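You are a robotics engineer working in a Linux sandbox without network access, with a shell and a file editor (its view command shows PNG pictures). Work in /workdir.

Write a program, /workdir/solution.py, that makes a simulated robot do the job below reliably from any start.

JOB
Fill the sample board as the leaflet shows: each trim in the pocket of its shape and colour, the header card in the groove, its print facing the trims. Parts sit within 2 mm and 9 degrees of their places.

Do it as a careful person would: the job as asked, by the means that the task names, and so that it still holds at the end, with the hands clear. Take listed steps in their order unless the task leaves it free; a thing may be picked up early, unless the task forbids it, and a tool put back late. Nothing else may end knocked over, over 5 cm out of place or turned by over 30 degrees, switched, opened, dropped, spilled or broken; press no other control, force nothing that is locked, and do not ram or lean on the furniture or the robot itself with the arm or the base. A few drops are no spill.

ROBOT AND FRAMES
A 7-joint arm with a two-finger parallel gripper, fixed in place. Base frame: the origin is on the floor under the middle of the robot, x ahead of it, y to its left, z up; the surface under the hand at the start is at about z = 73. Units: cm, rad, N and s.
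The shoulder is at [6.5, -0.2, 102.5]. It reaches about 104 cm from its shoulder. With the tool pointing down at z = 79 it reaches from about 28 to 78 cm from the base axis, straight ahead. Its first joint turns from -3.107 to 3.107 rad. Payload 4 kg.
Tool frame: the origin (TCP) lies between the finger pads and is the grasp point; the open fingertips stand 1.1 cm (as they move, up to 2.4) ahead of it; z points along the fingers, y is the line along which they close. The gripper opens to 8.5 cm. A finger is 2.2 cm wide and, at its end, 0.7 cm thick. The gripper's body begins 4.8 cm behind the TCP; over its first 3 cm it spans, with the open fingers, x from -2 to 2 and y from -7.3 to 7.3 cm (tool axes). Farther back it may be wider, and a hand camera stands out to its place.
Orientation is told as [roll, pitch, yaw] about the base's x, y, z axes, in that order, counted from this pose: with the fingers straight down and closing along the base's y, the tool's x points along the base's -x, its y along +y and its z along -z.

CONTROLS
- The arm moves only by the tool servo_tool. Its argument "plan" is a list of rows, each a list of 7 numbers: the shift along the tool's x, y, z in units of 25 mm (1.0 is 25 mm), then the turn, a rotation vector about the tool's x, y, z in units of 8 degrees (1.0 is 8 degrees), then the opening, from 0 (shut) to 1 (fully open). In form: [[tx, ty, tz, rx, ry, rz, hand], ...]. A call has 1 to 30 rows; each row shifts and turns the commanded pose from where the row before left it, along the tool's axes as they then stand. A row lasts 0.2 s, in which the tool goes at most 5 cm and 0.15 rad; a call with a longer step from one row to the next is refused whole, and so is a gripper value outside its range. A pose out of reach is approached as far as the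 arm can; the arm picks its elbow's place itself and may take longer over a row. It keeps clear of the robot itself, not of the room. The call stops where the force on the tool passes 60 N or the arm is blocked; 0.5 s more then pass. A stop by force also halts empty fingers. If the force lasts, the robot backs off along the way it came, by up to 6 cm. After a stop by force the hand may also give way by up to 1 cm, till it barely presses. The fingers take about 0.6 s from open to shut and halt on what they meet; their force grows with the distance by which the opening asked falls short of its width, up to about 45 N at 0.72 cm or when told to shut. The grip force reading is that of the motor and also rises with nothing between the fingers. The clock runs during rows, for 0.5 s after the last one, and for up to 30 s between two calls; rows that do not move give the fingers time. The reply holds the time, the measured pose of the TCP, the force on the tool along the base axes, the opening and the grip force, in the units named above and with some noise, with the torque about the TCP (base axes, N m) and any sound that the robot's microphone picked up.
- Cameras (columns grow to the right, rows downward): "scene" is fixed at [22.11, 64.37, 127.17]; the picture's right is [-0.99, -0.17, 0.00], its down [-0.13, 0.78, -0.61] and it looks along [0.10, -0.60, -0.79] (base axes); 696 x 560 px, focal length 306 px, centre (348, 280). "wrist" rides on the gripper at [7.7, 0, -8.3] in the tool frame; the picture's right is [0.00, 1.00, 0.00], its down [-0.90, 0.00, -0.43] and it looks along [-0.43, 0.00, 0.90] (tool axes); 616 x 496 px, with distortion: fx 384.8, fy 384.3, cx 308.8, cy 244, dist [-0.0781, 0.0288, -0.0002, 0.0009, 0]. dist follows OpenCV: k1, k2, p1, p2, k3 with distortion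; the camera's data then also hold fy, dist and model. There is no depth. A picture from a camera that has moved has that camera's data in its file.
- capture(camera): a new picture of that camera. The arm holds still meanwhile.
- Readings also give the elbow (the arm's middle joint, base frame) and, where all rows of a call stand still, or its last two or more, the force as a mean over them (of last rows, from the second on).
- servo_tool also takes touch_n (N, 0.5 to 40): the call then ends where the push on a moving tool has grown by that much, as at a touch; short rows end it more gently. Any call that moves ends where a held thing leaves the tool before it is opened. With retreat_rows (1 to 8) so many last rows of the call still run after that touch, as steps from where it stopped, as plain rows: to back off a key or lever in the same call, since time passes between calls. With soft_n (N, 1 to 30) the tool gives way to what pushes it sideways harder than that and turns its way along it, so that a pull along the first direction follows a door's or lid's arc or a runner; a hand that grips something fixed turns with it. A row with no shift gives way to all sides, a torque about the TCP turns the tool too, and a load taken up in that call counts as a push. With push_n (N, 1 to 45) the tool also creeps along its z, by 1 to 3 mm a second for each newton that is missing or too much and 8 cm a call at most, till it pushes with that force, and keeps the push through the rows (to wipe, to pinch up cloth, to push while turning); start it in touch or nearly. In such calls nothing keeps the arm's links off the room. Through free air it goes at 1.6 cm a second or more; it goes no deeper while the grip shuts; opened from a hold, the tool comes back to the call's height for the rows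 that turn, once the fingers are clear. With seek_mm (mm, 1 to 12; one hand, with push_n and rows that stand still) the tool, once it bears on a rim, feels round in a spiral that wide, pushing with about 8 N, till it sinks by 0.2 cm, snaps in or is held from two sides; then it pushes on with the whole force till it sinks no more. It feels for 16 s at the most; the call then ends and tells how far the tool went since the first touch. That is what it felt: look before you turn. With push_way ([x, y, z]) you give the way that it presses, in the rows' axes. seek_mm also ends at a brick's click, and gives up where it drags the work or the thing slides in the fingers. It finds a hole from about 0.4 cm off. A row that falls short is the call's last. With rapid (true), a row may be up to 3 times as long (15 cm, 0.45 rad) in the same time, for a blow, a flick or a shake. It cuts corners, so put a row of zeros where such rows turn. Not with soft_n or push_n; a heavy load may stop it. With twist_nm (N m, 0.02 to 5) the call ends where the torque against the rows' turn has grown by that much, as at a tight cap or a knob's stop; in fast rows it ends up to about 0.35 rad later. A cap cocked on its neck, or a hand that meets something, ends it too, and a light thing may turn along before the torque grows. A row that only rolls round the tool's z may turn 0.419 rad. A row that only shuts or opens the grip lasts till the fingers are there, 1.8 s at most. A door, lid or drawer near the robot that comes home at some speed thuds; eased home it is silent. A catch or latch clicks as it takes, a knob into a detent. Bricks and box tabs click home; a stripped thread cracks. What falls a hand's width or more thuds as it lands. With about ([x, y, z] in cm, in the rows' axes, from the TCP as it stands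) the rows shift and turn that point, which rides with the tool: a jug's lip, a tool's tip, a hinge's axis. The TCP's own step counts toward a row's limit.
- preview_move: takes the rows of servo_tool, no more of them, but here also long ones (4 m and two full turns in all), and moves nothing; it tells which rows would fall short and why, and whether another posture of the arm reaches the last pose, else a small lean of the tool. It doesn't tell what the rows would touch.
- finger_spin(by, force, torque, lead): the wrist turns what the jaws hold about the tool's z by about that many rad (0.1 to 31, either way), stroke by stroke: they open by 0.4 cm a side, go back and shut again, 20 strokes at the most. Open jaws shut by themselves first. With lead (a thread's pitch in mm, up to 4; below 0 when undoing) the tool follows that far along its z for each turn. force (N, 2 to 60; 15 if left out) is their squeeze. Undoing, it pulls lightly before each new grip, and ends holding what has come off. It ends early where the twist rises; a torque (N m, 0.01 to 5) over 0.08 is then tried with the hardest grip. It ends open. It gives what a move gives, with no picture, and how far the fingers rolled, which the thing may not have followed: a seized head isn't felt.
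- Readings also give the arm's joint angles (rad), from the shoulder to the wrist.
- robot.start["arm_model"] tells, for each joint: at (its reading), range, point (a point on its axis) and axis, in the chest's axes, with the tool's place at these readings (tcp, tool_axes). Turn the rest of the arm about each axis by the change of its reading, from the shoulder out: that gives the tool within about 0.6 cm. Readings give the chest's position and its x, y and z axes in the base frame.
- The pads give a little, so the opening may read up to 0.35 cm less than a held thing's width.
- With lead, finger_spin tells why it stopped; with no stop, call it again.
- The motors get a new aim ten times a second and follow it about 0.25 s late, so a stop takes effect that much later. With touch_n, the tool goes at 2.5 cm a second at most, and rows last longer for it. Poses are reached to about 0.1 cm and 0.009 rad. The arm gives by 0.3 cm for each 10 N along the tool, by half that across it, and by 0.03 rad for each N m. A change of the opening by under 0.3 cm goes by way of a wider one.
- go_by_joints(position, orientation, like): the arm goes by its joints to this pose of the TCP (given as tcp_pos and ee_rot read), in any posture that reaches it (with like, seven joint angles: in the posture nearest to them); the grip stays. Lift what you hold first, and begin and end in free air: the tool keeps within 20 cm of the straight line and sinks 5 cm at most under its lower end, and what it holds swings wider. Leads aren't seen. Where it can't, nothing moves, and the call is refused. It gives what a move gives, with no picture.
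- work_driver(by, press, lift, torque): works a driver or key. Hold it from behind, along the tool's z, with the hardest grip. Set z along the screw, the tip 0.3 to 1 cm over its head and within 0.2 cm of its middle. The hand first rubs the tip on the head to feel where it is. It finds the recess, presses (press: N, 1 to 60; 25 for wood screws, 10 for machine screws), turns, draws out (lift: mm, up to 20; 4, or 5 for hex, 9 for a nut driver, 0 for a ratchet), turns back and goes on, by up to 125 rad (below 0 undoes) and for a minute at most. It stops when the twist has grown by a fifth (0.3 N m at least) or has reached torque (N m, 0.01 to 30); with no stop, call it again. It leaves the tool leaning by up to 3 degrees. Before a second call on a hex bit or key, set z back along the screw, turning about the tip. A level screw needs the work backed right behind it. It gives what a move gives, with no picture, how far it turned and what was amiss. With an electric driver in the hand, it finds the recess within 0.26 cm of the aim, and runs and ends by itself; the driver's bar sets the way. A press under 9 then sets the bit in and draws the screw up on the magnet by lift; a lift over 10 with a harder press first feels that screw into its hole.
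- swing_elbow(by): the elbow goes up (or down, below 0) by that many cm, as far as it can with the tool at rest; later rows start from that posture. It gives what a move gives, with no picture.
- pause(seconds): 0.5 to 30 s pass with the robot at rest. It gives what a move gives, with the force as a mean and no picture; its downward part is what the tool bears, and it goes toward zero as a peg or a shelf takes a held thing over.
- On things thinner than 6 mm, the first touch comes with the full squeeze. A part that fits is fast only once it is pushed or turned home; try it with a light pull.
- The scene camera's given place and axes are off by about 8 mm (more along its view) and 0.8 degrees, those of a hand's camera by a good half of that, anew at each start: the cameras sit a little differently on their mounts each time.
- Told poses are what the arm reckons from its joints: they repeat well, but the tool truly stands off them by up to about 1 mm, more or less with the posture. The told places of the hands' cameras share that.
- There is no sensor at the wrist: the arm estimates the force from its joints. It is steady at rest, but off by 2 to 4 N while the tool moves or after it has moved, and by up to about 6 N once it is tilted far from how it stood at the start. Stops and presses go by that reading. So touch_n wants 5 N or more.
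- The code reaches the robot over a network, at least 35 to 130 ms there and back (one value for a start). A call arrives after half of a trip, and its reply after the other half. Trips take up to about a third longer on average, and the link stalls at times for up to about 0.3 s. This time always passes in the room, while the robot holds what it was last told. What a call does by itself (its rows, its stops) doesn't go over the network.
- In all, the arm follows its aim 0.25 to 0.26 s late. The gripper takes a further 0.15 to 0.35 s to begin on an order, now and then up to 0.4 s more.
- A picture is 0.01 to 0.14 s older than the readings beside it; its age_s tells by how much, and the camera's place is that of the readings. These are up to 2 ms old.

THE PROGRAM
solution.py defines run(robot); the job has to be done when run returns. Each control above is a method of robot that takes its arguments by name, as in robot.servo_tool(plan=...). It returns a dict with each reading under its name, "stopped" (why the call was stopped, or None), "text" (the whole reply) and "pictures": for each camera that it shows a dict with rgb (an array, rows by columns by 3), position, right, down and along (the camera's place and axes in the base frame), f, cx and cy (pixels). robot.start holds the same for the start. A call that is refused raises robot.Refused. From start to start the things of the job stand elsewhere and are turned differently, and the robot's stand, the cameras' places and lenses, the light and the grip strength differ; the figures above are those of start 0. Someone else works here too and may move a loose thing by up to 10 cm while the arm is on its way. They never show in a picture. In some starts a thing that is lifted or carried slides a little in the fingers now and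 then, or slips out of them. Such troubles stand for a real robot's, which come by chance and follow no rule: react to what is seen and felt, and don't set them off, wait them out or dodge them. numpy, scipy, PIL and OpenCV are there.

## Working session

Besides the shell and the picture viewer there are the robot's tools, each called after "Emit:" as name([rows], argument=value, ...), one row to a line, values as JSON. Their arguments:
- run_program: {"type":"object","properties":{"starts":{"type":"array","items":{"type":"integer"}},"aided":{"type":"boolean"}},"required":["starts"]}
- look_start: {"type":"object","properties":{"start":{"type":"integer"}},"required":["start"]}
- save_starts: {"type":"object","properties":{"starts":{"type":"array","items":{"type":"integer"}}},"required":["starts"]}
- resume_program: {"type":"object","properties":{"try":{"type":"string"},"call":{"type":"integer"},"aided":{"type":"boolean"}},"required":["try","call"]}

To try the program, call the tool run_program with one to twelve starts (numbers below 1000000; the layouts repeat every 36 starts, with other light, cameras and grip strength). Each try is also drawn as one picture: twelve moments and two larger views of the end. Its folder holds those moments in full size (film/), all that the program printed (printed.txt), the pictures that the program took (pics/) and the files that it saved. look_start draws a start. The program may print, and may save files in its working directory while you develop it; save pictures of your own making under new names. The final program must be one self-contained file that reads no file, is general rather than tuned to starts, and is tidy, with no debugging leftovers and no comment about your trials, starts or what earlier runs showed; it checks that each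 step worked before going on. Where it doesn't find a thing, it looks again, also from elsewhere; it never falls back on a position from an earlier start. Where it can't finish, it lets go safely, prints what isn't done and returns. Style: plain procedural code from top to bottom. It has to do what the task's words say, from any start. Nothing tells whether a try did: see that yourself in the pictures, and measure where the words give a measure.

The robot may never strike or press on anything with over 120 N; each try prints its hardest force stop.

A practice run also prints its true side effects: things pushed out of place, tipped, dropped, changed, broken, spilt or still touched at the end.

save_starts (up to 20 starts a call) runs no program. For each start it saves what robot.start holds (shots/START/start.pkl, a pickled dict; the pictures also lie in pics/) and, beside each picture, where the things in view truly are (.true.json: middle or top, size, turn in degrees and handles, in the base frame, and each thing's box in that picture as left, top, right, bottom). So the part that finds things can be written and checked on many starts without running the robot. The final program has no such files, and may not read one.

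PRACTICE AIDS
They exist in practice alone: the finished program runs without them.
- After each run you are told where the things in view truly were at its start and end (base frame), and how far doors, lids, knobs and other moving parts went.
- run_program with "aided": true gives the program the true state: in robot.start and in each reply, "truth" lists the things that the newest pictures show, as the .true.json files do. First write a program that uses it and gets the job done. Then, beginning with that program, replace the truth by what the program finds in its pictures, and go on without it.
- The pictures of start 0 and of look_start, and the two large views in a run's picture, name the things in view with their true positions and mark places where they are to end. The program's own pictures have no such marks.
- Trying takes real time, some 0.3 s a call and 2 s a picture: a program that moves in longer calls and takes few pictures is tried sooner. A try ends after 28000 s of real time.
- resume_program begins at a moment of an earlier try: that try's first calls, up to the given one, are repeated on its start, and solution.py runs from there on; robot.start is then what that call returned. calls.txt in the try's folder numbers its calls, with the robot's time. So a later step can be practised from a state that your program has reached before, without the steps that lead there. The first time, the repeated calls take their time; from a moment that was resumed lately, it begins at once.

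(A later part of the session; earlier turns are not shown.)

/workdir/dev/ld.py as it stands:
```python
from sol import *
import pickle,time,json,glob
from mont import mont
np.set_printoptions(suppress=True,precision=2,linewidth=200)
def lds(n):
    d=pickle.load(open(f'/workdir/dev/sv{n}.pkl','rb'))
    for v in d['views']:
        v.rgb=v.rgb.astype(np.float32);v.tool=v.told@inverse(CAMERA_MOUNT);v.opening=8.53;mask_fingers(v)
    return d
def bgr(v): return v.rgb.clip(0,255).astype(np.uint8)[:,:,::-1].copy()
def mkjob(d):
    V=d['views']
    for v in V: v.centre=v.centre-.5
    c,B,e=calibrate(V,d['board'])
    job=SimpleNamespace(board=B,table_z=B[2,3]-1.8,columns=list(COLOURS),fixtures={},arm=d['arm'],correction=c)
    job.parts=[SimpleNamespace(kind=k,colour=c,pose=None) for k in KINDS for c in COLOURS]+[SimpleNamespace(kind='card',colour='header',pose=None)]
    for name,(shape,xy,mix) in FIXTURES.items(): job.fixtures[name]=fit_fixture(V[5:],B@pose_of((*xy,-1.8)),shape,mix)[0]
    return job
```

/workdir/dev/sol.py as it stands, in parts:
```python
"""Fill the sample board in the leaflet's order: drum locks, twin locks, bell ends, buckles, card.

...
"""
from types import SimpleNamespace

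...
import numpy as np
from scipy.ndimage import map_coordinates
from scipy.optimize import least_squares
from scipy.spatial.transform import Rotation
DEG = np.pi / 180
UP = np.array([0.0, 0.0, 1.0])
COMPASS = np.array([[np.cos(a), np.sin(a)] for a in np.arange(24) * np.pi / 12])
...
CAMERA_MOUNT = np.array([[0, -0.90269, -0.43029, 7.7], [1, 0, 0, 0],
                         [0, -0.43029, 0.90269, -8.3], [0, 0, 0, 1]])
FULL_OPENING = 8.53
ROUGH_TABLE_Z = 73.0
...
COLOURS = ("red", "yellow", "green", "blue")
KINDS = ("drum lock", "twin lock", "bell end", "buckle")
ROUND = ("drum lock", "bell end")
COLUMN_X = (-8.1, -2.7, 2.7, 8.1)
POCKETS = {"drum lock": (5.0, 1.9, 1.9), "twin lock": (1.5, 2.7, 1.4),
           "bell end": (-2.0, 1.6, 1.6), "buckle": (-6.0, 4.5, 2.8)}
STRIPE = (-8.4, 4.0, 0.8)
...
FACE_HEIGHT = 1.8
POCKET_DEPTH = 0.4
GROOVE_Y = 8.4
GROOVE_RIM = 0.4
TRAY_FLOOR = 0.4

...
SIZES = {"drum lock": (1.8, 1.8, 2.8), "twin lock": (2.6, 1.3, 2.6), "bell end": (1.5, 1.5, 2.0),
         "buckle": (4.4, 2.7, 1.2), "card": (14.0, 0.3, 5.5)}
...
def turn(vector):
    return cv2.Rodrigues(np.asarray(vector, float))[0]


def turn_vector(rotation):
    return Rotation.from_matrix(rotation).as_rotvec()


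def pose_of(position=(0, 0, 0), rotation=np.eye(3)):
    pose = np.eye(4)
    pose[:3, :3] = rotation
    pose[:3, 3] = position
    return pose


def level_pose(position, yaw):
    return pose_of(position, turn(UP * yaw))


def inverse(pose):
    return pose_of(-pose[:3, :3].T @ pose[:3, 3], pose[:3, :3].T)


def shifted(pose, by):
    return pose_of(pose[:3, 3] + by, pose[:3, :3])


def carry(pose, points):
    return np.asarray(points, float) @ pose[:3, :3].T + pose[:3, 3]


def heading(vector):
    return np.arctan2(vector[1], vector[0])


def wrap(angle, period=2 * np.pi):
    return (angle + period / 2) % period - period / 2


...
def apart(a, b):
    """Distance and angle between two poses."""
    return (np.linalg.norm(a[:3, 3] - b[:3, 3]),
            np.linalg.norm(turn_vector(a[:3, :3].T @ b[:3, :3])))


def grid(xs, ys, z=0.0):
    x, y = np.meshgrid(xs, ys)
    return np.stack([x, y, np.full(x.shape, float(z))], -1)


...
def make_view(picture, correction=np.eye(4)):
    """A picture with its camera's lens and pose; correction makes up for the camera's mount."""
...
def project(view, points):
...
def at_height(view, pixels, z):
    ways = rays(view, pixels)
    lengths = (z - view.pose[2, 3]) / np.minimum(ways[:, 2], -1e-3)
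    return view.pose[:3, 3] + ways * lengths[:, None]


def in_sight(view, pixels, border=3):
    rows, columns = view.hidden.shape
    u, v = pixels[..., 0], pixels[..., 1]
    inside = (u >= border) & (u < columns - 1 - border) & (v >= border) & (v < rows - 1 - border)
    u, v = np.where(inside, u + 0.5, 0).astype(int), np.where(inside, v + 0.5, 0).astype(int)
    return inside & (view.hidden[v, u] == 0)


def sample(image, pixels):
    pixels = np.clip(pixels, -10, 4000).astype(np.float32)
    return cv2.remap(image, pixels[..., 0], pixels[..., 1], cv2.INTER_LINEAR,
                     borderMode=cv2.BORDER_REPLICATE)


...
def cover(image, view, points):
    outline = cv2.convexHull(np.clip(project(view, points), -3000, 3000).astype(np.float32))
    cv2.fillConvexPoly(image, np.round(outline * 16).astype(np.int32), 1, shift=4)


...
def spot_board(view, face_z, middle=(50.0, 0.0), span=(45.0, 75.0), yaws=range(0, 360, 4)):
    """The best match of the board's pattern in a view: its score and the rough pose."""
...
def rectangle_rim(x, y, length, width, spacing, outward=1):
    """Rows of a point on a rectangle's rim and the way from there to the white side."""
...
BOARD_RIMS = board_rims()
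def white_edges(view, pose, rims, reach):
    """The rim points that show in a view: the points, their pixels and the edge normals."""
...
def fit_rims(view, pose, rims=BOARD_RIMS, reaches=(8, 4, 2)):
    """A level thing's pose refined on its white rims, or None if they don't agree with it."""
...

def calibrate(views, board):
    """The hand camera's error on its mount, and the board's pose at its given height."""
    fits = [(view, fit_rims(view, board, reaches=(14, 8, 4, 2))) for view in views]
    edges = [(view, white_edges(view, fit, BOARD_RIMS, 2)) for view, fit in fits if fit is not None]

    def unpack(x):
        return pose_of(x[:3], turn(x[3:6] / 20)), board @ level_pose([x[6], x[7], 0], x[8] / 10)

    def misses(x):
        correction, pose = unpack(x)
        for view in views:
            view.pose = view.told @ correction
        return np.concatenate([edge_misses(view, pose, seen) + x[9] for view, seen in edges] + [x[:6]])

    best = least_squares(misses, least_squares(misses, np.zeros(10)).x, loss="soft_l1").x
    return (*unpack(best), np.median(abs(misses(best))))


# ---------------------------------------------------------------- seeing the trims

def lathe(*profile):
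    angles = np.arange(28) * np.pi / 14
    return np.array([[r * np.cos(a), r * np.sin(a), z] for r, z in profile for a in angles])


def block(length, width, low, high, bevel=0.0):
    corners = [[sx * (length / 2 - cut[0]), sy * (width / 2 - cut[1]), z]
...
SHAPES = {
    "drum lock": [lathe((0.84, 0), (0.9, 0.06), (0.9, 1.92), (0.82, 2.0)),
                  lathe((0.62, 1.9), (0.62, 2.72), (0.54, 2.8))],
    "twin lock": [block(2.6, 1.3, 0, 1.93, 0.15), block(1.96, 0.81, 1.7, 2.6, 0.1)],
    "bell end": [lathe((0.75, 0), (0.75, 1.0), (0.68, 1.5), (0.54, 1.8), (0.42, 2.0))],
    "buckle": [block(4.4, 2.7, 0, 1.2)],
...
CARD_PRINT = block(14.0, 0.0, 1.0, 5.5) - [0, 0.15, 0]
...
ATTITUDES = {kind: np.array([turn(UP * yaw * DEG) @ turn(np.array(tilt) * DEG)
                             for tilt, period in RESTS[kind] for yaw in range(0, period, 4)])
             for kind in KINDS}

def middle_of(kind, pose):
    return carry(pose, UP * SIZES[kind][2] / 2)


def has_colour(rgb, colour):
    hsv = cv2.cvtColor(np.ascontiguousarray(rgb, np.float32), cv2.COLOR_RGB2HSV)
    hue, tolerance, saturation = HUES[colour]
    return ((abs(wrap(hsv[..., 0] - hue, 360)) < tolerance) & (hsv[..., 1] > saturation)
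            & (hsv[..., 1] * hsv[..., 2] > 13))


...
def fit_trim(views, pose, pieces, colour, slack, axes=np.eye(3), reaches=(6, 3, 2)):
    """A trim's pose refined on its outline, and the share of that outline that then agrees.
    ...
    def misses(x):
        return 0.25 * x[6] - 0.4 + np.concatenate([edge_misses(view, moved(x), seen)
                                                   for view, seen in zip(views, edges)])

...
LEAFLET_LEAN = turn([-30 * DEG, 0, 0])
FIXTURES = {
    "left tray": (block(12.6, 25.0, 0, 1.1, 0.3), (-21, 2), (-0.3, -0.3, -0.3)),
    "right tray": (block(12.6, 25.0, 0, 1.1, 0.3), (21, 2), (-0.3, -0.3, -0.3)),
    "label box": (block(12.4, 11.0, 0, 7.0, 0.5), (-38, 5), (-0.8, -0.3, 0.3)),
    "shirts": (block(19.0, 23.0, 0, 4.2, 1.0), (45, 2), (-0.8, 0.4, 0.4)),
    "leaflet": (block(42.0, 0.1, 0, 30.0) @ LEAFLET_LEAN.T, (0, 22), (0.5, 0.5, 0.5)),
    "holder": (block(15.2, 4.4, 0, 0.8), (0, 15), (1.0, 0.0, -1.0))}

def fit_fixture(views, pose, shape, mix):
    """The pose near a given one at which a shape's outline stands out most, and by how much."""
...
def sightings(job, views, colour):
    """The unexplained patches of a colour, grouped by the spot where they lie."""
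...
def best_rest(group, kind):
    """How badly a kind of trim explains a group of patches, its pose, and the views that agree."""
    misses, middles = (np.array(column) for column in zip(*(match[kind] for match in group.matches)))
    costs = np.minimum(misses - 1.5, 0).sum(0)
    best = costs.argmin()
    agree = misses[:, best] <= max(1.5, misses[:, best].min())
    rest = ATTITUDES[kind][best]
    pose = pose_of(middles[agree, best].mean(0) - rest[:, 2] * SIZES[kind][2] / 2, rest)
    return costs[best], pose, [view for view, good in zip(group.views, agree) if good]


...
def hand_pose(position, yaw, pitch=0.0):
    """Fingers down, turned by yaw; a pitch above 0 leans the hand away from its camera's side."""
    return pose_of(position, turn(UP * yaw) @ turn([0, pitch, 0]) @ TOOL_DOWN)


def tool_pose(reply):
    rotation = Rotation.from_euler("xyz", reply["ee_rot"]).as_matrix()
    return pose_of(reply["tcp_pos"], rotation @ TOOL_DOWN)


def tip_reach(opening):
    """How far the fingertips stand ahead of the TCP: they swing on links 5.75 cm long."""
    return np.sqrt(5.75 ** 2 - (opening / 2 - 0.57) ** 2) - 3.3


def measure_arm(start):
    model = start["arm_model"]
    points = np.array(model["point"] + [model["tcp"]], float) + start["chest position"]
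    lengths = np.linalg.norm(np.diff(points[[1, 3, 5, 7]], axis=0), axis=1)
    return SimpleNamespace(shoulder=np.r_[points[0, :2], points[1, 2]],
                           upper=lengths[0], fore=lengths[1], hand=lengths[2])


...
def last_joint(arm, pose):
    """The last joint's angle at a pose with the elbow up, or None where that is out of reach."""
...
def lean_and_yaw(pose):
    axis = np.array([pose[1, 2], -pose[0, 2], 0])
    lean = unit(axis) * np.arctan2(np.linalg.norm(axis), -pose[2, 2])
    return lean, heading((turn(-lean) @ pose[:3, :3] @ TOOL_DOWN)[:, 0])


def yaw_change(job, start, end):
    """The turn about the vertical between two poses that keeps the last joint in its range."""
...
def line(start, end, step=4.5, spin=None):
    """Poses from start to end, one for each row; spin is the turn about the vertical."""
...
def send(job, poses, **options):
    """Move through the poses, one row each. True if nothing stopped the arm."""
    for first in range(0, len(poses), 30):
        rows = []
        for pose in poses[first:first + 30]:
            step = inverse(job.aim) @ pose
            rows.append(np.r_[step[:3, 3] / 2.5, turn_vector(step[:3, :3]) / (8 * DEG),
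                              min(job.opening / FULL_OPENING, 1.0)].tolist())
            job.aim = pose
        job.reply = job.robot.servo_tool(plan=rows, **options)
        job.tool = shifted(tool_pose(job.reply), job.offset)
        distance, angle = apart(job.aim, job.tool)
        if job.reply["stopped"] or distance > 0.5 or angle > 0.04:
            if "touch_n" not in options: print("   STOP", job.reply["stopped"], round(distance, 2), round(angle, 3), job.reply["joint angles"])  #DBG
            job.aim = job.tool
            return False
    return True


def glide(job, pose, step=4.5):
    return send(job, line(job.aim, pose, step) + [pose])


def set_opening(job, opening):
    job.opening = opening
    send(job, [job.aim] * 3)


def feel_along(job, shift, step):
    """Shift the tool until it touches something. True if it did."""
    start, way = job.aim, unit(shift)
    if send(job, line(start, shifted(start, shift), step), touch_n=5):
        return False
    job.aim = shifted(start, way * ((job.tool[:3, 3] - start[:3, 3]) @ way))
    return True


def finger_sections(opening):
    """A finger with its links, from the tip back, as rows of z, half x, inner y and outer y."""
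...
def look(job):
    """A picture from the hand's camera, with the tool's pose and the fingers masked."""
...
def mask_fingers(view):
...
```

View /workdir/v/a.png

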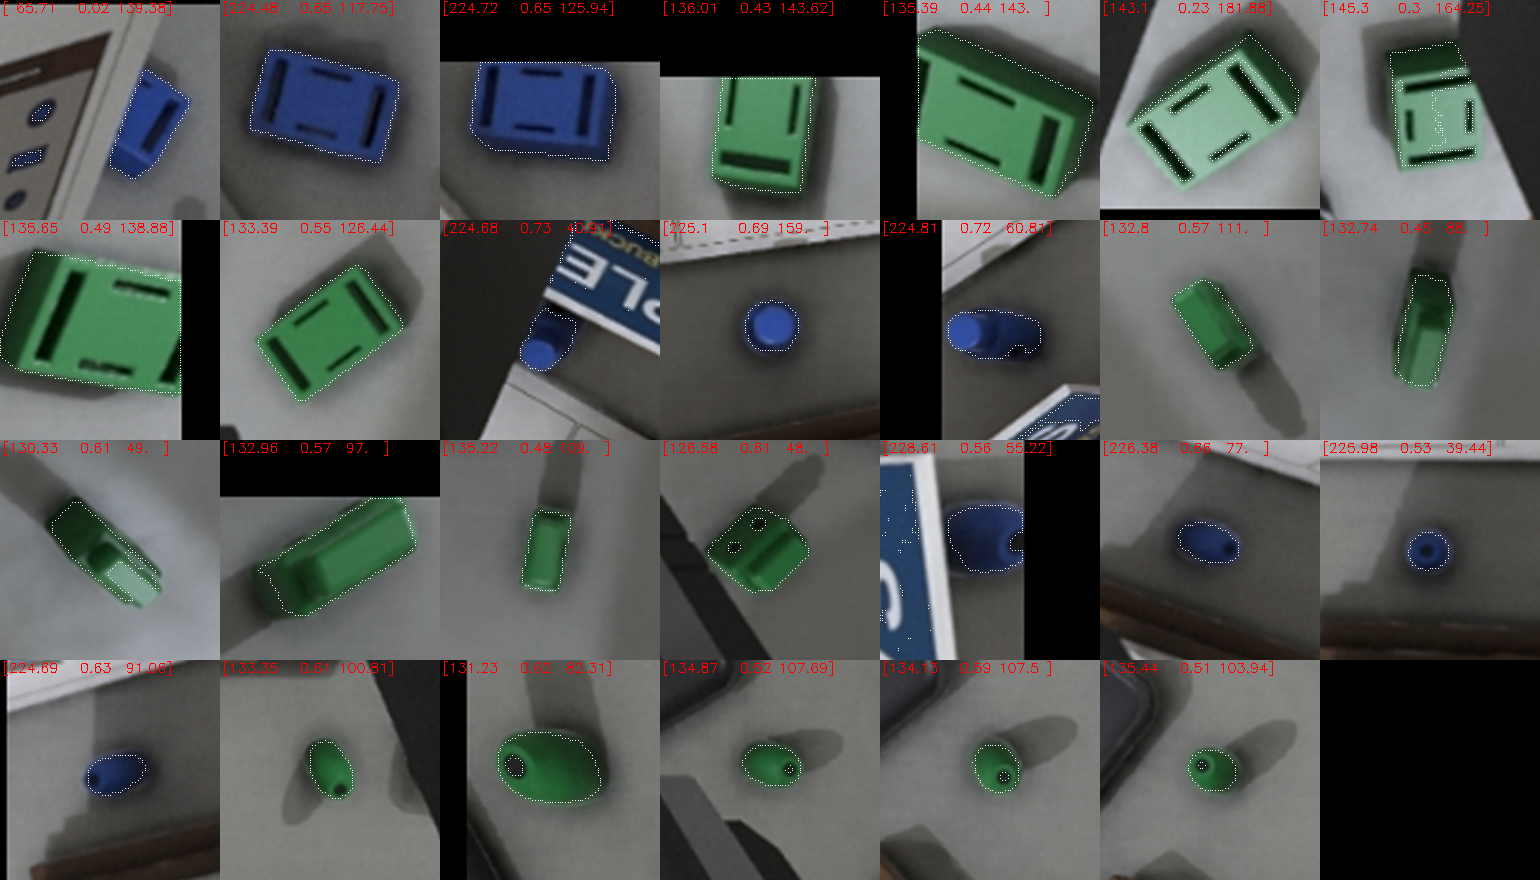

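```bash
cd /workdir && python - <<'E'
p='parts/30_trims.py';s=open(p).read()
s=s.replace('''    return ((abs(wrap(hsv[..., 0] - hue, 360)) < tolerance) & (hsv[..., 1] > saturation)
            & (hsv[..., 1] * hsv[..., 2] > 13))''','''    strong = hsv[..., 1] * hsv[..., 2] > np.maximum(saturation * np.minimum(hsv[..., 2], 125), 13)
    return strong & (abs(wrap(hsv[..., 0] - hue, 360)) < tolerance)''')
open(p,'w').write(s)

p='parts/20_board.py';s=open(p).read()
s=s.replace('''def calibrate(views, board):
    """The hand camera's error on its mount, and the board's pose at its given height."""
    fits = [(view, fit_rims(view, board, reaches=(14, 8, 4, 2))) for view in views]
    edges = [(view, white_edges(view, fit, BOARD_RIMS, 2)) for view, fit in fits if fit is not None]
''','''def calibrate(views, guesses, board):
    """The hand camera's error on its mount, and the board's pose at its given height."""
    fits = [(view, fit_rims(view, guess)) for view, guess in zip(views, guesses)]
    edges = [(view, white_edges(view, fit, BOARD_RIMS, 2)) for view, fit in fits if fit is not None]
''').replace('''    return (*unpack(best), np.median(abs(misses(best))))
''','''    return (*unpack(best), np.median(abs(misses(best))))


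def column_colours(views, board):
    """The colour of each column, read from its stripe."""
    spots = carry(board, grid(COLUMN_X, [STRIPE[0]]))
    votes = sum(np.vstack([has_colour(sample(view.rgb, project(view, spots)), colour)
                           & in_sight(view, project(view, spots)) for colour in COLOURS])
                for view in views)
    return [COLOURS[index] for index in linear_sum_assignment(-votes.T)[1]]
''')
open(p,'w').write(s)
p='parts/00_head.py';s=open(p).read()
s=s.replace("from scipy.ndimage import map_coordinates\n","").replace("import least_squares","import least_squares, linear_sum_assignment").replace("from types import","from itertools import product\nfrom types import")
s=s.replace("GROOVE_RIM = 0.4\n","GROOVE_DEPTH = 1.0\n")
open(p,'w').write(s)

p='parts/40_room.py';s=open(p).read()
s=s.replace("    costs = np.minimum(misses - 1.5, 0).sum(0)\n","    costs = np.minimum(misses - 2.0, 0).sum(0) + 0.25 * (1 - ATTITUDES[kind][:, 2, 2])\n").replace("max(1.5, misses[:, best].min())","max(2.0, misses[:, best].min())")
s+='''def spot_trims(job, views):
    """Note where the views show trims that were missing or are no longer where they were."""
    for colour in COLOURS:
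        parts = [part for part in job.parts if part.colour == colour]
        rests = [[best_rest(group, part.kind) for part in parts] for group in sightings(job, views, colour)]
        costs = np.array([[rest[0] for rest in row] for row in rests]).reshape(-1, len(parts))
        for row, column in zip(*linear_sum_assignment(costs)):
            part, (cost, pose, agreeing) = parts[column], rests[row][column]
            if cost >= 0:
                continue
            pose, share = fit_trim(agreeing, pose, SHAPES[part.kind], colour, SLIDING)
            dbg("spot", colour, part.kind, len(agreeing), cost, share, pose[:3, 3], pose[2, 2], part.pose is None)  #DBG
            if share > (0.45 if part.pose is None else 0.85):
                part.pose, part.seated = pose, False


def place_of(job, part):
    if part.kind == "card":
        return job.board @ pose_of((0, GROOVE_Y, -POCKET_DEPTH))
    x = COLUMN_X[job.columns.index(part.colour)]
    return job.board @ pose_of((x, POCKETS[part.kind][0], -POCKET_DEPTH))


def check_seat(job, views, part):
    """Note and tell whether the views show a part sitting in its place."""
    place = place_of(job, part)
    pieces = [CARD_PRINT] if part.kind == "card" else SHAPES[part.kind]
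    pieces = [np.maximum(piece, (-99, -99, POCKET_DEPTH - 0.07)) for piece in pieces]
    slack = (0.2, 0.2, 0.1, 0.02, 0.02, 0.03 * (part.kind not in ROUND))
    pose, share = fit_trim(views, place, pieces, part.colour, slack, reaches=(5, 3, 2))
    distance, angle = apart(place, pose)
    dbg("seat?", part.colour, part.kind, len(views), share, (inverse(place) @ pose)[:3, 3], angle / DEG)  #DBG
    part.seated = share > 0.55 and distance < 0.17 and angle < 6 * DEG
    if part.seated:
        part.pose = place
    return part.seated


def follow_board(job, view):
    """Bring the board's pose up to date from a view, leaving out what the parts hide."""
    for part in job.parts:
        if part.pose is not None and np.linalg.norm(part.pose[:3, 3] - job.board[:3, 3]) < 16:
            corners = carry(part.pose, np.vstack(SHAPES[part.kind]))
            cover(view.hidden, view, np.maximum(corners, (-999, -999, job.board[2, 3] + 0.1)))
    board = fit_rims(view, job.board)
    if board is None:
        board = fit_rims(view, job.board, reaches=(25, 12, 6, 3, 2))
    mask_fingers(view)
    dbg("board", None if board is None else (board[:3, 3] - job.board[:3, 3], wrap(heading(board[:, 0]) - heading(job.board[:, 0])) / DEG))  #DBG
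    if board is not None:
        job.board = board
        for part in job.parts:
            if part.seated:
                part.pose = place_of(job, part)
    return board is not None


'''
open(p,'w').write(s)
p='parts/30_trims.py';s=open(p).read()
s=s.replace('''

def middle_of''','''
# How far a fit may move a part that lies on a level floor: along x, y and z, then about them.
SLIDING = (0.5, 0.5, 0.0, 0.0, 0.0, 0.1)


def middle_of''',1)
open(p,'w').write(s)

p='parts/50_arm.py';s=open(p).read()
s=s.replace('''            if "touch_n" not in options: print("   STOP", job.reply["stopped"], round(distance, 2), round(angle, 3), job.reply["joint angles"])  #DBG\n''','''            dbg("STOP", job.reply["stopped"], distance, angle, job.reply["contact_force"], job.reply["opening"], job.reply["joint angles"])  #DBG\n''')
s=s.replace('def feel_along(job, shift, step):','def feel_along(job, shift, step, force=5):').replace("touch_n=5","touch_n=force")
open(p,'w').write(s)
E
cat > parts/60_plan.py <<'E'
# ---------------------------------------------------------------- keeping clear and planning

# The things round the board as boxes: middle, size, and how far to stay off.
TRAY_BOXES = [((0, 0, 0), (12.6, 25.0, 2 * TRAY_FLOOR), 0.1)] + [
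    box for side in (-1, 1) for box in (((6.0 * side, 0, 0), (0.9, 25.3, 2.2), 0.1),
                                        ((0, 12.2 * side, 0), (12.9, 0.9, 2.2), 0.1))]
BOXES = {"left tray": TRAY_BOXES, "right tray": TRAY_BOXES,
         "label box": [((0, 0, 0), (12.4, 11.0, 14.0), 0.5), ((0, -5.5, 0), (10.5, 3.0, 14.0), 0.5),
                       ((0, -4.0, 0), (6.4, 9.6, 15.0), 0.8)],
         "shirts": [((0, 0, 0), (19.0, 23.0, 8.4), 0.5)],
         "leaflet": [((0, 8.0, 10.0), (42.0, 16.0, 40.0), 0.6)],
         "holder": [((0, 0, 0), (15.4, 4.4, 1.6), 0.3), ((0, 0, 0), (15.4, 2.0, 3.6), 0.3)]}
BOARD_BOXES = [((0, 0, -0.9), (23.0, 19.0, 1.8), 0.1), ((0, GROOVE_Y, 0), (15.2, 1.8, 1.2), 0.1),
               ((0, 0, -10 - FACE_HEIGHT), (400, 400, 20), 0.1)]
UNSEEN_BOXES = [((side * 75, 50, 0), (60, 60, 50), 0.5) for side in (-1, 1)]

# How high above a trim's underside the fingertips may take it, the best first.
RISES = {"drum lock": (0.7, 1.3), "twin lock": (0.7, 1.3), "bell end": (0.65, 0.9),
         "buckle": (0.62, 0.85)}
RISES_LYING = (0.25, 0.55)
PICK_PLAY = 1.3
RELEASE_PLAY = 0.7


def obstacles(job, without=None):
    """Everything that the hand has to keep off, as boxes whose upright edges may be rounded."""
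    rows = [(job.board, *box, 0.0) for box in BOARD_BOXES + UNSEEN_BOXES]
    for name, pose in job.fixtures.items():
        lean = pose_of(rotation=LEAFLET_LEAN) if name == "leaflet" else np.eye(4)
        rows += [(pose @ lean, *box, 0.0) for box in BOXES[name]]
    for part in job.parts:
        if part is not without and part.pose is not None:
            size = SIZES[part.kind]
            margin = 0.5 if part.kind == "card" else 0.08 if part.seated else 0.25
            rows.append((part.pose, UP * size[2] / 2, size, margin, size[0] / 2 * (part.kind in ROUND)))
    poses, middles, sizes, margins, radii = zip(*rows)
    return SimpleNamespace(
        frames=np.array([inverse(pose @ pose_of(middle)) for pose, middle in zip(poses, middles)]),
        halves=np.array(sizes) / 2 - np.outer(radii, (1, 1, 0)),
        margins=np.array(margins), radii=np.array(radii))


def hand_points(opening):
    """Points on the fingers, cameras and wrist in the tool frame, each with the room it needs."""
    sections = finger_sections(opening)[::-1]
    fingers = []
    for z in sections[-1, 0] - np.r_[0:2:0.5, 2:10:1.0]:
        width, *sides = (np.interp(z, sections[:, 0], column) for column in sections.T[1:])
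        fingers += product(np.linspace(-width, width, 5), np.outer((-1, 1), sides).ravel(), [z])
    wrist = [(*way * 4.9, z) for way in COMPASS[::2] for z in np.arange(-8.3, -36, -2.3)]
    ticks = np.linspace(-2.2, 2.2, 4)
    camera = carry(CAMERA_MOUNT, list(product(ticks, ticks, (0, -1.5, -3))))
    module = list(product((5.0, 8.0), 2.1 * ticks, (-15.0, -17.0, -19.5)))
    points = np.vstack([fingers, wrist, camera, module])
    return np.c_[points, np.clip(-0.12 * (points[:, 2] + 1), 0, 0.5)]


def part_points(kind, pose):
    """Points on the box round a part, in the form that hand_points has."""
    length, width, height = SIZES[kind]
    points = carry(pose, list(product(np.linspace(-length / 2, length / 2, int(length) + 2),
                                      (-width / 2, 0, width / 2), (0, height))))
    return np.c_[points, np.zeros(len(points))]


def gaps(solids, pose, points):
    """The room left between each obstacle and the points at a pose."""
    frames = solids.frames @ pose
    beyond = abs(frames[:, :3, :3] @ points[:, :3].T + frames[:, :3, 3:]) - solids.halves[..., None]
    x, y, z = beyond.swapaxes(0, 1)

    def join(a, b):
        return np.sqrt(np.maximum(a, 0) ** 2 + np.maximum(b, 0) ** 2) + np.minimum(np.maximum(a, b), 0)

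    return (join(join(x, y) - solids.radii[:, None], z) - points[:, 3]).min(1) - solids.margins


def awkwardness(job, solids, pose, points):
    """A cost for the hand at a pose: small with room to spare, and over 10 where it is too tight."""
    joint = last_joint(job.arm, pose)
    if joint is None or last_joint(job.arm, shifted(pose, 6 * UP)) is None:
        return np.inf
    room = gaps(solids, pose, points)
    if (room < -0.7 * solids.margins).any():
        return np.inf
    crowding = 2 * (np.maximum(1 - room / 0.8, 0) ** 2).sum()
    return 0.04 * joint ** 2 + crowding + (10 - 30 * room.min()) * (room.min() < 0)


def closing_ways(kind, pose):
    """The yaws of the hand at which the fingers close squarely on a trim, with its width there."""
    if kind not in ROUND:
        return [(heading(pose[:, axis]) + side * np.pi / 2, SIZES[kind][axis])
                for axis in (0, 1) for side in (-1, 1) if abs(pose[2, axis]) < 0.6]
    if abs(pose[2, 2]) > 0.99:
        return [(heading(way), SIZES[kind][0]) for way in COMPASS]
    return [(heading(side * pose[:, 2]), SIZES[kind][0]) for side in (-1, 1)]


def grips_on(kind, pose, righting):
    """Ways to take a trim, each with the tilt after which it rests again: more upright if righting."""
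    corners = carry(pose, np.vstack(SHAPES[kind]))
    body = carry(pose, UP * min(0.4 * SIZES[kind][2], 1.0))
    rises = RISES[kind] if abs(pose[2, 2]) > 0.7 else RISES_LYING
    for (yaw, width), pitch, rise in product(closing_ways(kind, pose), np.arange(-45, 61, 5) * DEG, rises):
        ahead, axis, _ = turn(UP * yaw).T
        lean = np.arctan2(pose[:3, 2] @ ahead, pose[2, 2])
        quarters = round(lean / (np.pi / 2))
        tilt = (quarters - righting * np.sign(quarters)) * np.pi / 2 - lean
        if not -46 * DEG < pitch + tilt < 61 * DEG:
            continue
        tool = hand_pose(body, yaw, pitch)
        tip = body + tool[:3, 0] * 1.1 * np.clip(pitch / (45 * DEG), -1, 1)
        tip[2] = corners[:, 2].min() + rise + 1.1 * abs(np.sin(pitch))
        if abs(tilt) > 45 * DEG:
            next_up = turn(-tilt * axis) @ UP
            needed = (corners @ next_up).min() + 0.3 + 1.1 * abs(np.sin(pitch + tilt))
            tip += ahead * (needed - tip @ next_up) / (ahead @ next_up)
        tool[:3, 3] = tip - tool[:3, 2] * tip_reach(width)
        cost = 2 * abs(pitch) + 2 * (pitch < 0) * abs(pitch) + 1.5 * rises.index(rise)
        yield SimpleNamespace(cost=cost, tool=tool, width=width, tilt=turn(tilt * axis))


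def free_spots(job, solids, near):
    """Spots on the trays and in front of the board where a trim can be put down, nearest first."""
    spots = [carry(pose, (0, y, TRAY_FLOOR)) for name, pose in job.fixtures.items() if "tray" in name
             for y in np.arange(-8, 8.1, 2)]
    spots.sort(key=lambda spot: np.linalg.norm(spot - near))
    spots += [carry(job.board, (x, -14, -FACE_HEIGHT)) for x in np.arange(-9, 9.1, 3)]
    probe = np.array([(*way * radius, 0.5, 0) for way in COMPASS for radius in (0.5, 2.0, 3.5)])
    return [spot for spot in spots if gaps(solids, pose_of(spot), probe).min() > 0]


def pocket_goals(job, part, pose, grip):
    """The trim's poses in its pocket, each with a cost for the turn that leads there."""
    place = place_of(job, part)
    for way in COMPASS[::1 if part.kind in ROUND else 12]:
        goal = place @ level_pose((0, 0, 0), heading(way))
        if part.kind in ROUND:
            goal = goal @ level_pose((0, 0, 0), heading(pose[:, 0]) - heading(grip.tool[:, 1]))
        yield 0.05 * apart(pose, goal)[1], goal


def spot_goals(part, pose, grip, spots):
    """The trim's poses when it is put down on the free spots."""
    for (rank, spot), way in product(enumerate(spots), COMPASS[::2]):
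        goal = pose_of(rotation=turn(UP * heading(way)) @ grip.tilt @ pose[:3, :3])
        lowest = carry(goal, np.vstack(SHAPES[part.kind]))[:, 2].min()
        yield 0.1 * rank, shifted(goal, spot - np.r_[middle_of(part.kind, goal)[:2], lowest])


def moves_for(job, part, pose, purpose):
    """Moves that bring a trim to its "pocket", put it down more "upright" or just "elsewhere"."""
    solids = obstacles(job, without=part)
    hands = {width + play: hand_points(width + play)
             for width in SIZES[part.kind] for play in (PICK_PLAY, RELEASE_PLAY)}
    spots = [] if purpose == "pocket" else free_spots(job, solids, pose[:3, 3])
    grips = list(grips_on(part.kind, pose, purpose == "upright"))
    for grip in grips:
        grip.cost += awkwardness(job, solids, grip.tool, hands[grip.width + PICK_PLAY])
    moves, useful = [], 0
    for grip in sorted((grip for grip in grips if grip.cost < np.inf), key=lambda grip: grip.cost):
        goals = (pocket_goals(job, part, pose, grip) if purpose == "pocket"
                 else spot_goals(part, pose, grip, spots))
        found = [SimpleNamespace(
            tool=grip.tool, width=grip.width, goal=goal, final=purpose == "pocket",
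            cost=grip.cost + cost + awkwardness(job, solids, goal @ inverse(pose) @ grip.tool,
                                                hands[grip.width + RELEASE_PLAY]))
            for cost, goal in goals]
        moves += [move for move in found if move.cost < np.inf]
        useful += any(move.cost - grip.cost < 10 for move in found)
        if useful >= (20 if purpose == "pocket" else 3):
            break
    return sorted(moves, key=lambda move: move.cost)


def plan_move(job, part):
    """The next move for a trim: straight on toward its pocket if it can, else by way of a free spot."""
    def onward(pose):
        return moves_for(job, part, pose, "pocket" if pose[2, 2] > 0.99 else "upright")[:1]

    moves = onward(part.pose)
    if not moves or moves[0].cost > 12:
        for detour in moves_for(job, part, part.pose, "elsewhere")[:60:3]:
            if any(move.cost < 12 for move in onward(detour.goal)):
                detour.cost += 4
                moves.append(detour)
                break
    return min(moves, key=lambda move: move.cost, default=None)


def route(job, goal, points, solids):
    """Up, across at the lowest height that is clear of everything, and down."""
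    start = job.aim
    spin = yaw_change(job, start, goal)
    for z in max(start[2, 3], goal[2, 3]) + np.arange(0, 30, 1.0):
        first, last = (shifted(pose, UP * (z - pose[2, 3])) for pose in (start, goal))
        if all(gaps(solids, pose, points).min() > 0.8 for pose in [first] + line(first, last, 1.0, spin)):
            break
    return line(start, first, 3.0) + [first] + line(first, last, spin=spin) + [last] + line(last, goal, 2.5)


def travel(job, goal, held=None):
    """Go to a pose, if need be by way of the middle of the board. True if the hand got there."""
    points = hand_points(max(job.opening, job.reply["opening"]))
    if held is not None:
        points = np.vstack([points, part_points(held.kind, held.in_hand)])
    solids = obstacles(job, without=held)
    if send(job, route(job, goal, points, solids) + [goal]):
        return True
    if held is not None and not holding(job, held):
        return False
    middle = job.board[:3, 3]
    hub = hand_pose(middle + 16 * UP, heading(job.arm.shoulder - middle))
    return (send(job, route(job, hub, points, solids))
            and send(job, route(job, goal, points, solids) + [goal]))


def view_of(job, target, distance, yaw=None, pitch=25 * DEG):
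    """Look at a target from the free viewpoint nearest to the wanted one."""
    yaw = heading(job.arm.shoulder - target) if yaw is None else yaw
    job.opening = FULL_OPENING
    solids, points = obstacles(job), hand_points(FULL_OPENING)
    changes = sorted(product(range(-180, 180, 15), range(-30, 31, 5), (0, 4, 8, 14)),
                     key=lambda change: abs(change[0]) + 6 * abs(change[1]) + 12 * change[2])
    for spin, lean, farther in changes:
        pose = hand_pose((0, 0, 0), yaw + spin * DEG, pitch + lean * DEG)
        pose = shifted(pose, target - carry(pose @ CAMERA_MOUNT, UP * (distance + farther)))
        if last_joint(job.arm, pose) is not None and gaps(solids, pose, points).min() > 3:
            travel(job, pose)
            break
    return look(job)


E
cat > parts/70_survey.py <<'E'
# ---------------------------------------------------------------- looking round

SURVEY = ((0, -12), (-24, -12), (-24, 3), (-24, 18), (0, 17), (22, 18), (22, 3), (22, -12))
OUTSKIRTS = ((42, -14), (42, 22), (10, 20), (-10, 20), (-42, 18), (-42, -12))


def assume_board(job, board):
    """Take a pose for the board, and keep clear of where things may stand round it."""
    job.board, job.table_z = board, board[2, 3] - FACE_HEIGHT
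    job.fixtures = {name: board @ pose_of((*side, -FACE_HEIGHT)) for name, (_, side, _) in FIXTURES.items()}


def find_board(job):
    """Find the board from high above, where the scene camera shows it or else along the table."""
    face_z = ROUGH_TABLE_Z + FACE_HEIGHT
    assume_board(job, spot_board(make_view(job.robot.start["pictures"]["scene"]), face_z)[1])
    sweep = [np.r_[job.arm.shoulder[:2] + 48 * COMPASS[index], face_z] for index in (4, 2, 0, -2, -4)]
    for spot in [job.board[:3, 3]] + sweep:
        view = view_of(job, spot, 41)
        score, board = spot_board(view, face_z, spot[:2], (40, 40))
        dbg("find", score, board[:3, 3])  #DBG
        if score > 0.45 and fit_rims(view, board) is not None:
            assume_board(job, board)
            return True
    return False


def measure_board(job):
    """Feel the height of the board's face and calibrate the hand's camera on it. Gives the views."""
    middle, side = job.board[:3, 3], 1 if job.reply["joint angles"][6] > 0 else -1
    yaw = heading(job.arm.shoulder - middle)
    views = [view_of(job, middle, distance, yaw + side * spin * DEG, pitch * DEG)
             for spin, pitch, distance in ((130, 0, 25), (60, 5, 23), (0, 20, 25), (-60, 0, 23), (-130, 5, 23))]
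    near = round(heading(job.board[:, 0]) / DEG)
    guesses = [spot_board(view, middle[2], middle[:2], (22, 22), range(near - 8, near + 9, 4))[1]
               for view in views]
    job.correction, board, _ = calibrate(views, guesses, job.board)
    assume_board(job, board)
    job.opening = 0.0
    travel(job, hand_pose(carry(board, (0, -0.25, tip_reach(0) + 1.5)), lean_and_yaw(job.aim)[1]))
    set_opening(job, 0.0)
    rise = job.tool[2, 3] - tip_reach(0) - board[2, 3] if feel_along(job, -2.9 * UP, 0.1) else 0.0
    dbg("face", rise, job.reply["contact_force"])  #DBG
    glide(job, shifted(job.aim, 6 * UP))
    job.correction, board, _ = calibrate(views, [board] * len(views), shifted(board, rise * UP))
    assume_board(job, board)
    return views


def survey(job):
    """Measure the board and find what stands and lies round it. True if the pictures agree."""
    near = measure_board(job)
    wide = [view_of(job, carry(job.board, (*spot, -FACE_HEIGHT)), 33) for spot in SURVEY]
    job.correction, board, miss = calibrate(near + wide, [job.board] * len(near + wide), job.board)
    dbg("calib", job.correction[:3, 3], turn_vector(job.correction[:3, :3]) / DEG, board[:3, 3], miss)  #DBG
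    assume_board(job, board)
    job.columns = column_colours(near, board)
    for name, (shape, _, mix) in FIXTURES.items():
        job.fixtures[name] = fit_fixture(wide, job.fixtures[name], shape, mix)[0]
    card, contrast = fit_fixture(near + wide, board @ pose_of((0, 15, -1)), CARD_PRINT, PRINT_MIX)
    dbg("card", card[:3, 3], contrast, {n: (inverse(board) @ p)[:2, 3] for n, p in job.fixtures.items()})  #DBG
    job.parts[-1].pose = card if contrast > 0.3 else job.fixtures["holder"] @ pose_of(HOLDER_FLOOR * UP)
    job.fixtures["holder"] = shifted(job.parts[-1].pose, -HOLDER_FLOOR * UP)
    spot_trims(job, near + wide)
    return miss < 0.8


def inspect(job, part):
    """Look at a trim from two sides to tell how it lies, which may be askew or on something."""
    middle = middle_of(part.kind, part.pose)
    yaw = heading(job.arm.shoulder - middle)
    views = [view_of(job, middle, 20, yaw + spin * DEG, pitch * DEG) for spin, pitch in ((0, 40), (50, 0), (-50, 0))]
    first, part.pose = part.pose, None
    spot_trims(job, views)
    start = first if part.pose is None else part.pose
    level, share = fit_trim(views, start, SHAPES[part.kind], part.colour, SLIDING)
    askew, askew_share = fit_trim(views, start, SHAPES[part.kind], part.colour, (0.5, 0.5, 0.5, 0.3, 0.3, 0.3),
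                                  reaches=(12, 8, 5, 3, 2))
    tilt = np.linalg.norm(askew[2, :3] - level[2, :3]) if part.kind not in ROUND else abs(
        np.arccos(askew[2, 2].clip(-1, 1)) - np.arccos(level[2, 2].clip(-1, 1)))
    lift = abs(middle_of(part.kind, askew)[2] - middle_of(part.kind, level)[2])
    dbg("inspect", share, askew_share, tilt / DEG, lift)  #DBG
    part.pose = askew if askew_share > share and (tilt > 9 * DEG or lift > 0.22) else level
    if max(share, askew_share) < 0.4:
        part.pose = None


def search_for(job, part):
    """Look for a trim where it was last, then all over the table. True if it turns up."""
    spots = [carry(job.board, (*spot, -FACE_HEIGHT)) for spot in SURVEY + OUTSKIRTS]
    last = np.r_[job.tool[:2, 3], job.table_z]
    for spot in [last] + sorted(spots, key=lambda spot: np.linalg.norm(spot - last)):
        view = view_of(job, spot, 30)
        spot_trims(job, [view])
        if part.pose is not None:
            inspect(job, part)
        if part.pose is not None or check_seat(job, [view], part):
            return True
    return False


E
cat > parts/80_act.py <<'E'
# ---------------------------------------------------------------- moving the trims

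HOVER = 3.5


def holding(job, part):
    return job.reply["opening"] > part.width - 0.5 and "left" not in str(job.reply["stopped"])


def let_go(job, play=RELEASE_PLAY):
    """Open a little and draw the fingers straight up."""
    set_opening(job, job.reply["opening"] + play)
    send(job, [shifted(job.aim, rise * UP) for rise in (0.2, 0.6, 1.2, 2.2, HOVER, HOVER)])


def sees_in_place(job, view, part, reaches):
    """Refine a lying trim's pose from a close view. True if it is still about where it was."""
    slack = np.multiply(SLIDING, (1, 1, 1, 1, 1, part.kind not in ROUND or abs(part.pose[2, 2]) < 0.99))
    pose, share = fit_trim([view], part.pose, SHAPES[part.kind], part.colour, slack, reaches=reaches)
    distance, angle = apart(pose, part.pose)
    dbg("see", share, pose[:3, 3] - part.pose[:3, 3], angle / DEG, err(part, pose))  #DBG
    part.pose = pose if share > 0.55 else None
    return share > 0.55 and distance < 0.5 and angle < 15 * DEG


def pick_up(job, part, move):
    """Take a trim as planned, looking at it on the way down. True if it is in the fingers."""
    grip = inverse(part.pose) @ move.tool
    job.opening = move.width + PICK_PLAY
    if not travel(job, shifted(move.tool, HOVER * UP)):
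        return False
    view = look(job)
    there = sees_in_place(job, view, part, (10, 5, 3, 2))
    known = [other.pose for other in job.parts]
    spot_trims(job, [view])
    if not there or any(other.pose is not pose for other, pose in zip(job.parts, known)):
        return False
    tool = part.pose @ grip
    down = [shifted(tool, rise * UP) for rise in (HOVER, HOVER, 3, 2.5, 2, 1.5, 1, 0.6, 0.3, 0.1, 0, 0)]
    if (send(job, down, touch_n=8) and sees_in_place(job, look(job), part, (6, 3, 2))
            and apart(part.pose @ grip, tool)[0] < 0.3):
        part.width = move.width
        set_opening(job, 0.0)
        view = look(job)
        dbg("closed", job.reply["opening"], job.reply["contact_force"])  #DBG
        if abs(job.reply["opening"] - move.width) < 0.45 and sees_in_place(job, view, part, (8, 4, 2)):
            part.in_hand = inverse(view.tool) @ part.pose
            move.tool = move.goal @ grip
            return True
        set_opening(job, move.width + PICK_PLAY)
    glide(job, shifted(job.aim, HOVER * UP), 2.0)
    return False


def track_held(job, view, part):
    """Bring the held trim's pose up to date, in case it slid. False if it can't be seen there."""
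    before = view.tool @ part.in_hand
    shape, axes = SHAPES[part.kind], view.tool[:3, :3]
    pose, share = fit_trim([view], before, shape, part.colour, (0.1, 0.1, 0, 0, 0, 0.02 * (part.kind not in ROUND)),
                           reaches=(4, 2))
    dbg("held", share, (pose[:3, 3] - before[:3, 3]) @ axes, err(part, pose))  #DBG
    if share < 0.7 or apart(pose, before)[0] > 0.06:
        pose, share = fit_trim([view], before, shape, part.colour, (0.2, 0.05, 0.3, 0.01, 0.1, 0.01), axes,
                               reaches=(20, 12, 6, 3, 2))
        dbg("SLID", share, (pose[:3, 3] - before[:3, 3]) @ axes, turn_vector(pose[:3, :3] @ before[:3, :3].T) @ axes / DEG, err(part, pose))  #DBG
    if share > 0.5:
        part.pose, part.in_hand = pose, inverse(view.tool) @ pose
    return share > 0.5


def seated_tool(job, part):
    """The tool's pose with the held part in its place, by the least turn."""
    place = place_of(job, part)
    spin = heading((inverse(place) @ job.tool @ part.in_hand)[:, 0])
    if part.kind not in ROUND:
        spin -= wrap(spin, np.pi)
    return place @ level_pose((0, 0, 0), spin) @ inverse(part.in_hand)


def lower_into(job, tool, depth):
    """Line up just above a rim and sink until a touch. Gives how far the tool stays above its goal."""
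    glide(job, shifted(tool, (depth + 0.3) * UP), 0.3)
    dbg("  lined", job.tool[:3, 3] - job.aim[:3, 3], turn_vector(job.tool[:3, :3] @ job.aim[:3, :3].T) / DEG)  #DBG
    feel_along(job, -(depth + 0.42) * UP, 0.1)
    dbg("  sunk", job.tool[:3, 3] - tool[:3, 3], turn_vector(job.tool[:3, :3] @ tool[:3, :3].T) / DEG, job.reply["contact_force"])  #DBG
    return job.tool[2, 3] - tool[2, 3]


def put_in_pocket(job, part, move):
    """Carry the held trim to its pocket and seat it; where it meets the rim, look and try again."""
    arrived = travel(job, shifted(move.tool, (POCKET_DEPTH + 1.0) * UP), part)
    nudges = [(0, 0)] * 2 + list(0.06 * COMPASS[::4]) + list(0.12 * COMPASS[1::3])
    for nudge in nudges if arrived else []:
        view = look(job)
        if not holding(job, part) or not track_held(job, view, part):
            break
        follow_board(job, view)
        height = lower_into(job, shifted(seated_tool(job, part), (*nudge, 0)), POCKET_DEPTH)
        if height < 0.2:
            let_go(job)
            view = look(job)
            part.pose = place_of(job, part)
            follow_board(job, view)
            if not check_seat(job, [view], part):
                part.pose = None
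            return
        look(job)  #DBG
        glide(job, shifted(job.aim, 0.5 * UP))
    give_up_hold(job, part)


def put_down(job, part, tool):
    """Set the held trim down where the tool's pose says, by touch."""
    if not travel(job, shifted(tool, 1.2 * UP), part):
        return False
    feel_along(job, -1.7 * UP, 0.1)
    dbg("put down", job.tool[:3, 3] - tool[:3, 3], job.reply["contact_force"])  #DBG
    let_go(job, PICK_PLAY)
    return True


def give_up_hold(job, part):
    """Put the trim down on a free spot if it is still held, to be looked for afresh."""
    part.pose = None
    if not holding(job, part):
        return
    solids, points = obstacles(job), hand_points(part.width + PICK_PLAY)
    pose = job.tool @ part.in_hand
    goals = spot_goals(part, pose, np.eye(3), free_spots(job, solids, pose[:3, 3]))
    tools = [(cost, goal @ inverse(part.in_hand)) for cost, goal in goals]
    tools.sort(key=lambda pair: pair[0] + awkwardness(job, solids, pair[1], points))
    if not tools or not put_down(job, part, tools[0][1]) and holding(job, part):
        feel_along(job, -12 * UP, 0.2)
        let_go(job)


def place_trim(job, part):
    for _ in range(14):
        if part.pose is None and not search_for(job, part) or part.seated:
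            return
        move = plan_move(job, part)
        dbg("PLAN", part.colour, part.kind, job.reply["time"], carry(inverse(job.board), part.pose[:3, 3]), part.pose[2, 2], move and (move.final, move.cost, move.width, np.arcsin(move.tool[2, 0]) / DEG))  #DBG
        if move is None:
            return
        if not pick_up(job, part, move):
            continue
        if move.final:
            put_in_pocket(job, part, move)
        elif put_down(job, part, move.tool):
            part.pose = move.goal
        else:
            give_up_hold(job, part)


# ---------------------------------------------------------------- moving the card

CARD_TOP = rectangle_rim(0, 0, 14.0, 0.3, 0.04, outward=-1) + (0, 0, 5.5, 0, 0, 0)


def find_card(job, card):
    """Measure the card on its print, from either side of where it should be. True if it is seen."""
    holder = job.fixtures["holder"] @ pose_of(HOLDER_FLOOR * UP)
    for guess in (card.pose, place_of(job, card), holder, holder @ level_pose((0, 0, 0), np.pi)):
        view = view_of(job, carry(guess, (0, -2, 2)), 24, heading(guess[:, 1]), -12 * DEG)
        card.pose = fit_fixture([view], guess, CARD_PRINT, PRINT_MIX)[0]
        pose, share = fit_trim([view], card.pose, [CARD_PRINT], card.colour, (0.3, 0.3, 0.03, 0, 0.03, 0.03),
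                               guess[:3, :3])
        dbg("find card", share, pose[:3, 3] - card.pose[:3, 3], err(card, pose))  #DBG
        if share > 0.5:
            card.pose = pose
            follow_board(job, view)
            check_seat(job, [view], card)
            return True
    return False


def card_grip(job, card):
    """The best hold on the card's top edge, with the camera just over one end, in the card's frame."""
    solids, points = obstacles(job, without=card), hand_points(0.3 + PICK_PLAY)
    options = []
    for yaw, pitch in product((0, np.pi), np.arange(-20, 31, 10) * DEG):
        grip = hand_pose((np.cos(yaw), 0, 3.7), yaw, pitch) @ pose_of(-UP * tip_reach(0.3))
        options.append((6 * abs(pitch) + sum(awkwardness(job, solids, pose @ grip, points)
                                             for pose in (card.pose, place_of(job, card))), grip))
    return min(options, key=lambda option: option[0])[1]


def track_card(job, view, card, pose):
    """Refine the card's pose on the end of its top edge under the camera. True if it shows there."""
    side = np.sign(view.tool[:3, 0] @ pose[:3, 0])
    fit = fit_rims(view, pose, CARD_TOP[CARD_TOP[:, 0] * side > 4.5], (10, 5, 3, 2))
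    dbg("top edge", None if fit is None else ((inverse(pose) @ fit)[:3, 3], apart(pose, fit)[1] / DEG, err(card, fit)))  #DBG
    if fit is not None:
        end = carry(inverse(pose), at_height(view, [project(view, carry(fit, (7 * side, 0, 5.5)))],
                                             carry(pose, (7 * side, 0, 5.5))[2])[0])
        pose = pose @ pose_of((end[0] - 7 * side, 0, 0))
        dbg("  end", end, err(card, pose))  #DBG
    card.pose, card.in_hand = pose, inverse(view.tool) @ pose
    return fit is not None


def pick_up_card(job, card):
    grip = card_grip(job, card)
    job.opening = 0.3 + PICK_PLAY
    tool = card.pose @ grip
    if not travel(job, shifted(tool, HOVER * UP)) or not track_card(job, look(job), card, card.pose):
        return False
    if not feel_along(job, -HOVER * UP, 0.3, force=6):
        card.width = 0.3
        set_opening(job, 0.0)
        view = look(job)
        dbg("closed", job.reply["opening"], job.reply["contact_force"])  #DBG
        if track_card(job, view, card, view.tool @ inverse(grip)):
            return glide(job, shifted(job.aim, 1.5 * UP), 0.3)
    let_go(job, PICK_PLAY)
    return False


def put_in_groove(job, card):
    """Carry the held card over the groove and lower it, shifting it along where an end catches."""
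    if travel(job, shifted(place_of(job, card) @ inverse(card.in_hand), (GROOVE_DEPTH + 0.9) * UP), card):
        for nudge in (0, 0, 0.06, -0.06, 0.12, -0.12, 0.18, -0.18):
            view = look(job)
            track_card(job, view, card, view.tool @ card.in_hand)
            follow_board(job, view)
            tool = place_of(job, card) @ pose_of((nudge, 0, 0)) @ inverse(card.in_hand)
            if lower_into(job, tool, GROOVE_DEPTH) < 0.25:
                break
            look(job)  #DBG
            glide(job, shifted(job.aim, 0.8 * UP), 0.4)
    card.pose = job.tool @ card.in_hand
    let_go(job, PICK_PLAY)


def place_card(job, card):
    for _ in range(6):
        if not find_card(job, card) or card.seated:
            return
        if pick_up_card(job, card):
            put_in_groove(job, card)


E
cat > parts/90_run.py <<'E'
# ---------------------------------------------------------------- the job

def check_board(job):
    """Look over the whole board from two sides and note what isn't in its place."""
    yaw = heading(job.board[:, 1])
    views = [view_of(job, job.board[:3, 3], 30, yaw + spin * DEG, 5 * DEG) for spin in (70, -70)]
    for part in job.parts[:-1]:
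        if part.seated and not check_seat(job, views, part):
            part.pose = None


def fill_board(job):
    for _ in range(3):
        for part in job.parts:
            if not part.seated:
                (place_card if part.kind == "card" else place_trim)(job, part)
        check_board(job)
        if all(part.seated for part in job.parts):
            return


def run(robot):
    start = robot.start
    tool = make_view(start["pictures"]["wrist"]).told @ inverse(CAMERA_MOUNT)
    offset = tool[:3, 3] - start["tcp_pos"]
    tool = shifted(tool_pose(start), offset)
    parts = [SimpleNamespace(kind=kind, colour=colour, pose=None, seated=False, in_hand=None, width=None)
             for kind, colour in [*product(KINDS, COLOURS), ("card", "header")]]
    job = SimpleNamespace(robot=robot, reply=start, arm=measure_arm(start), tool=tool, aim=tool, offset=offset,
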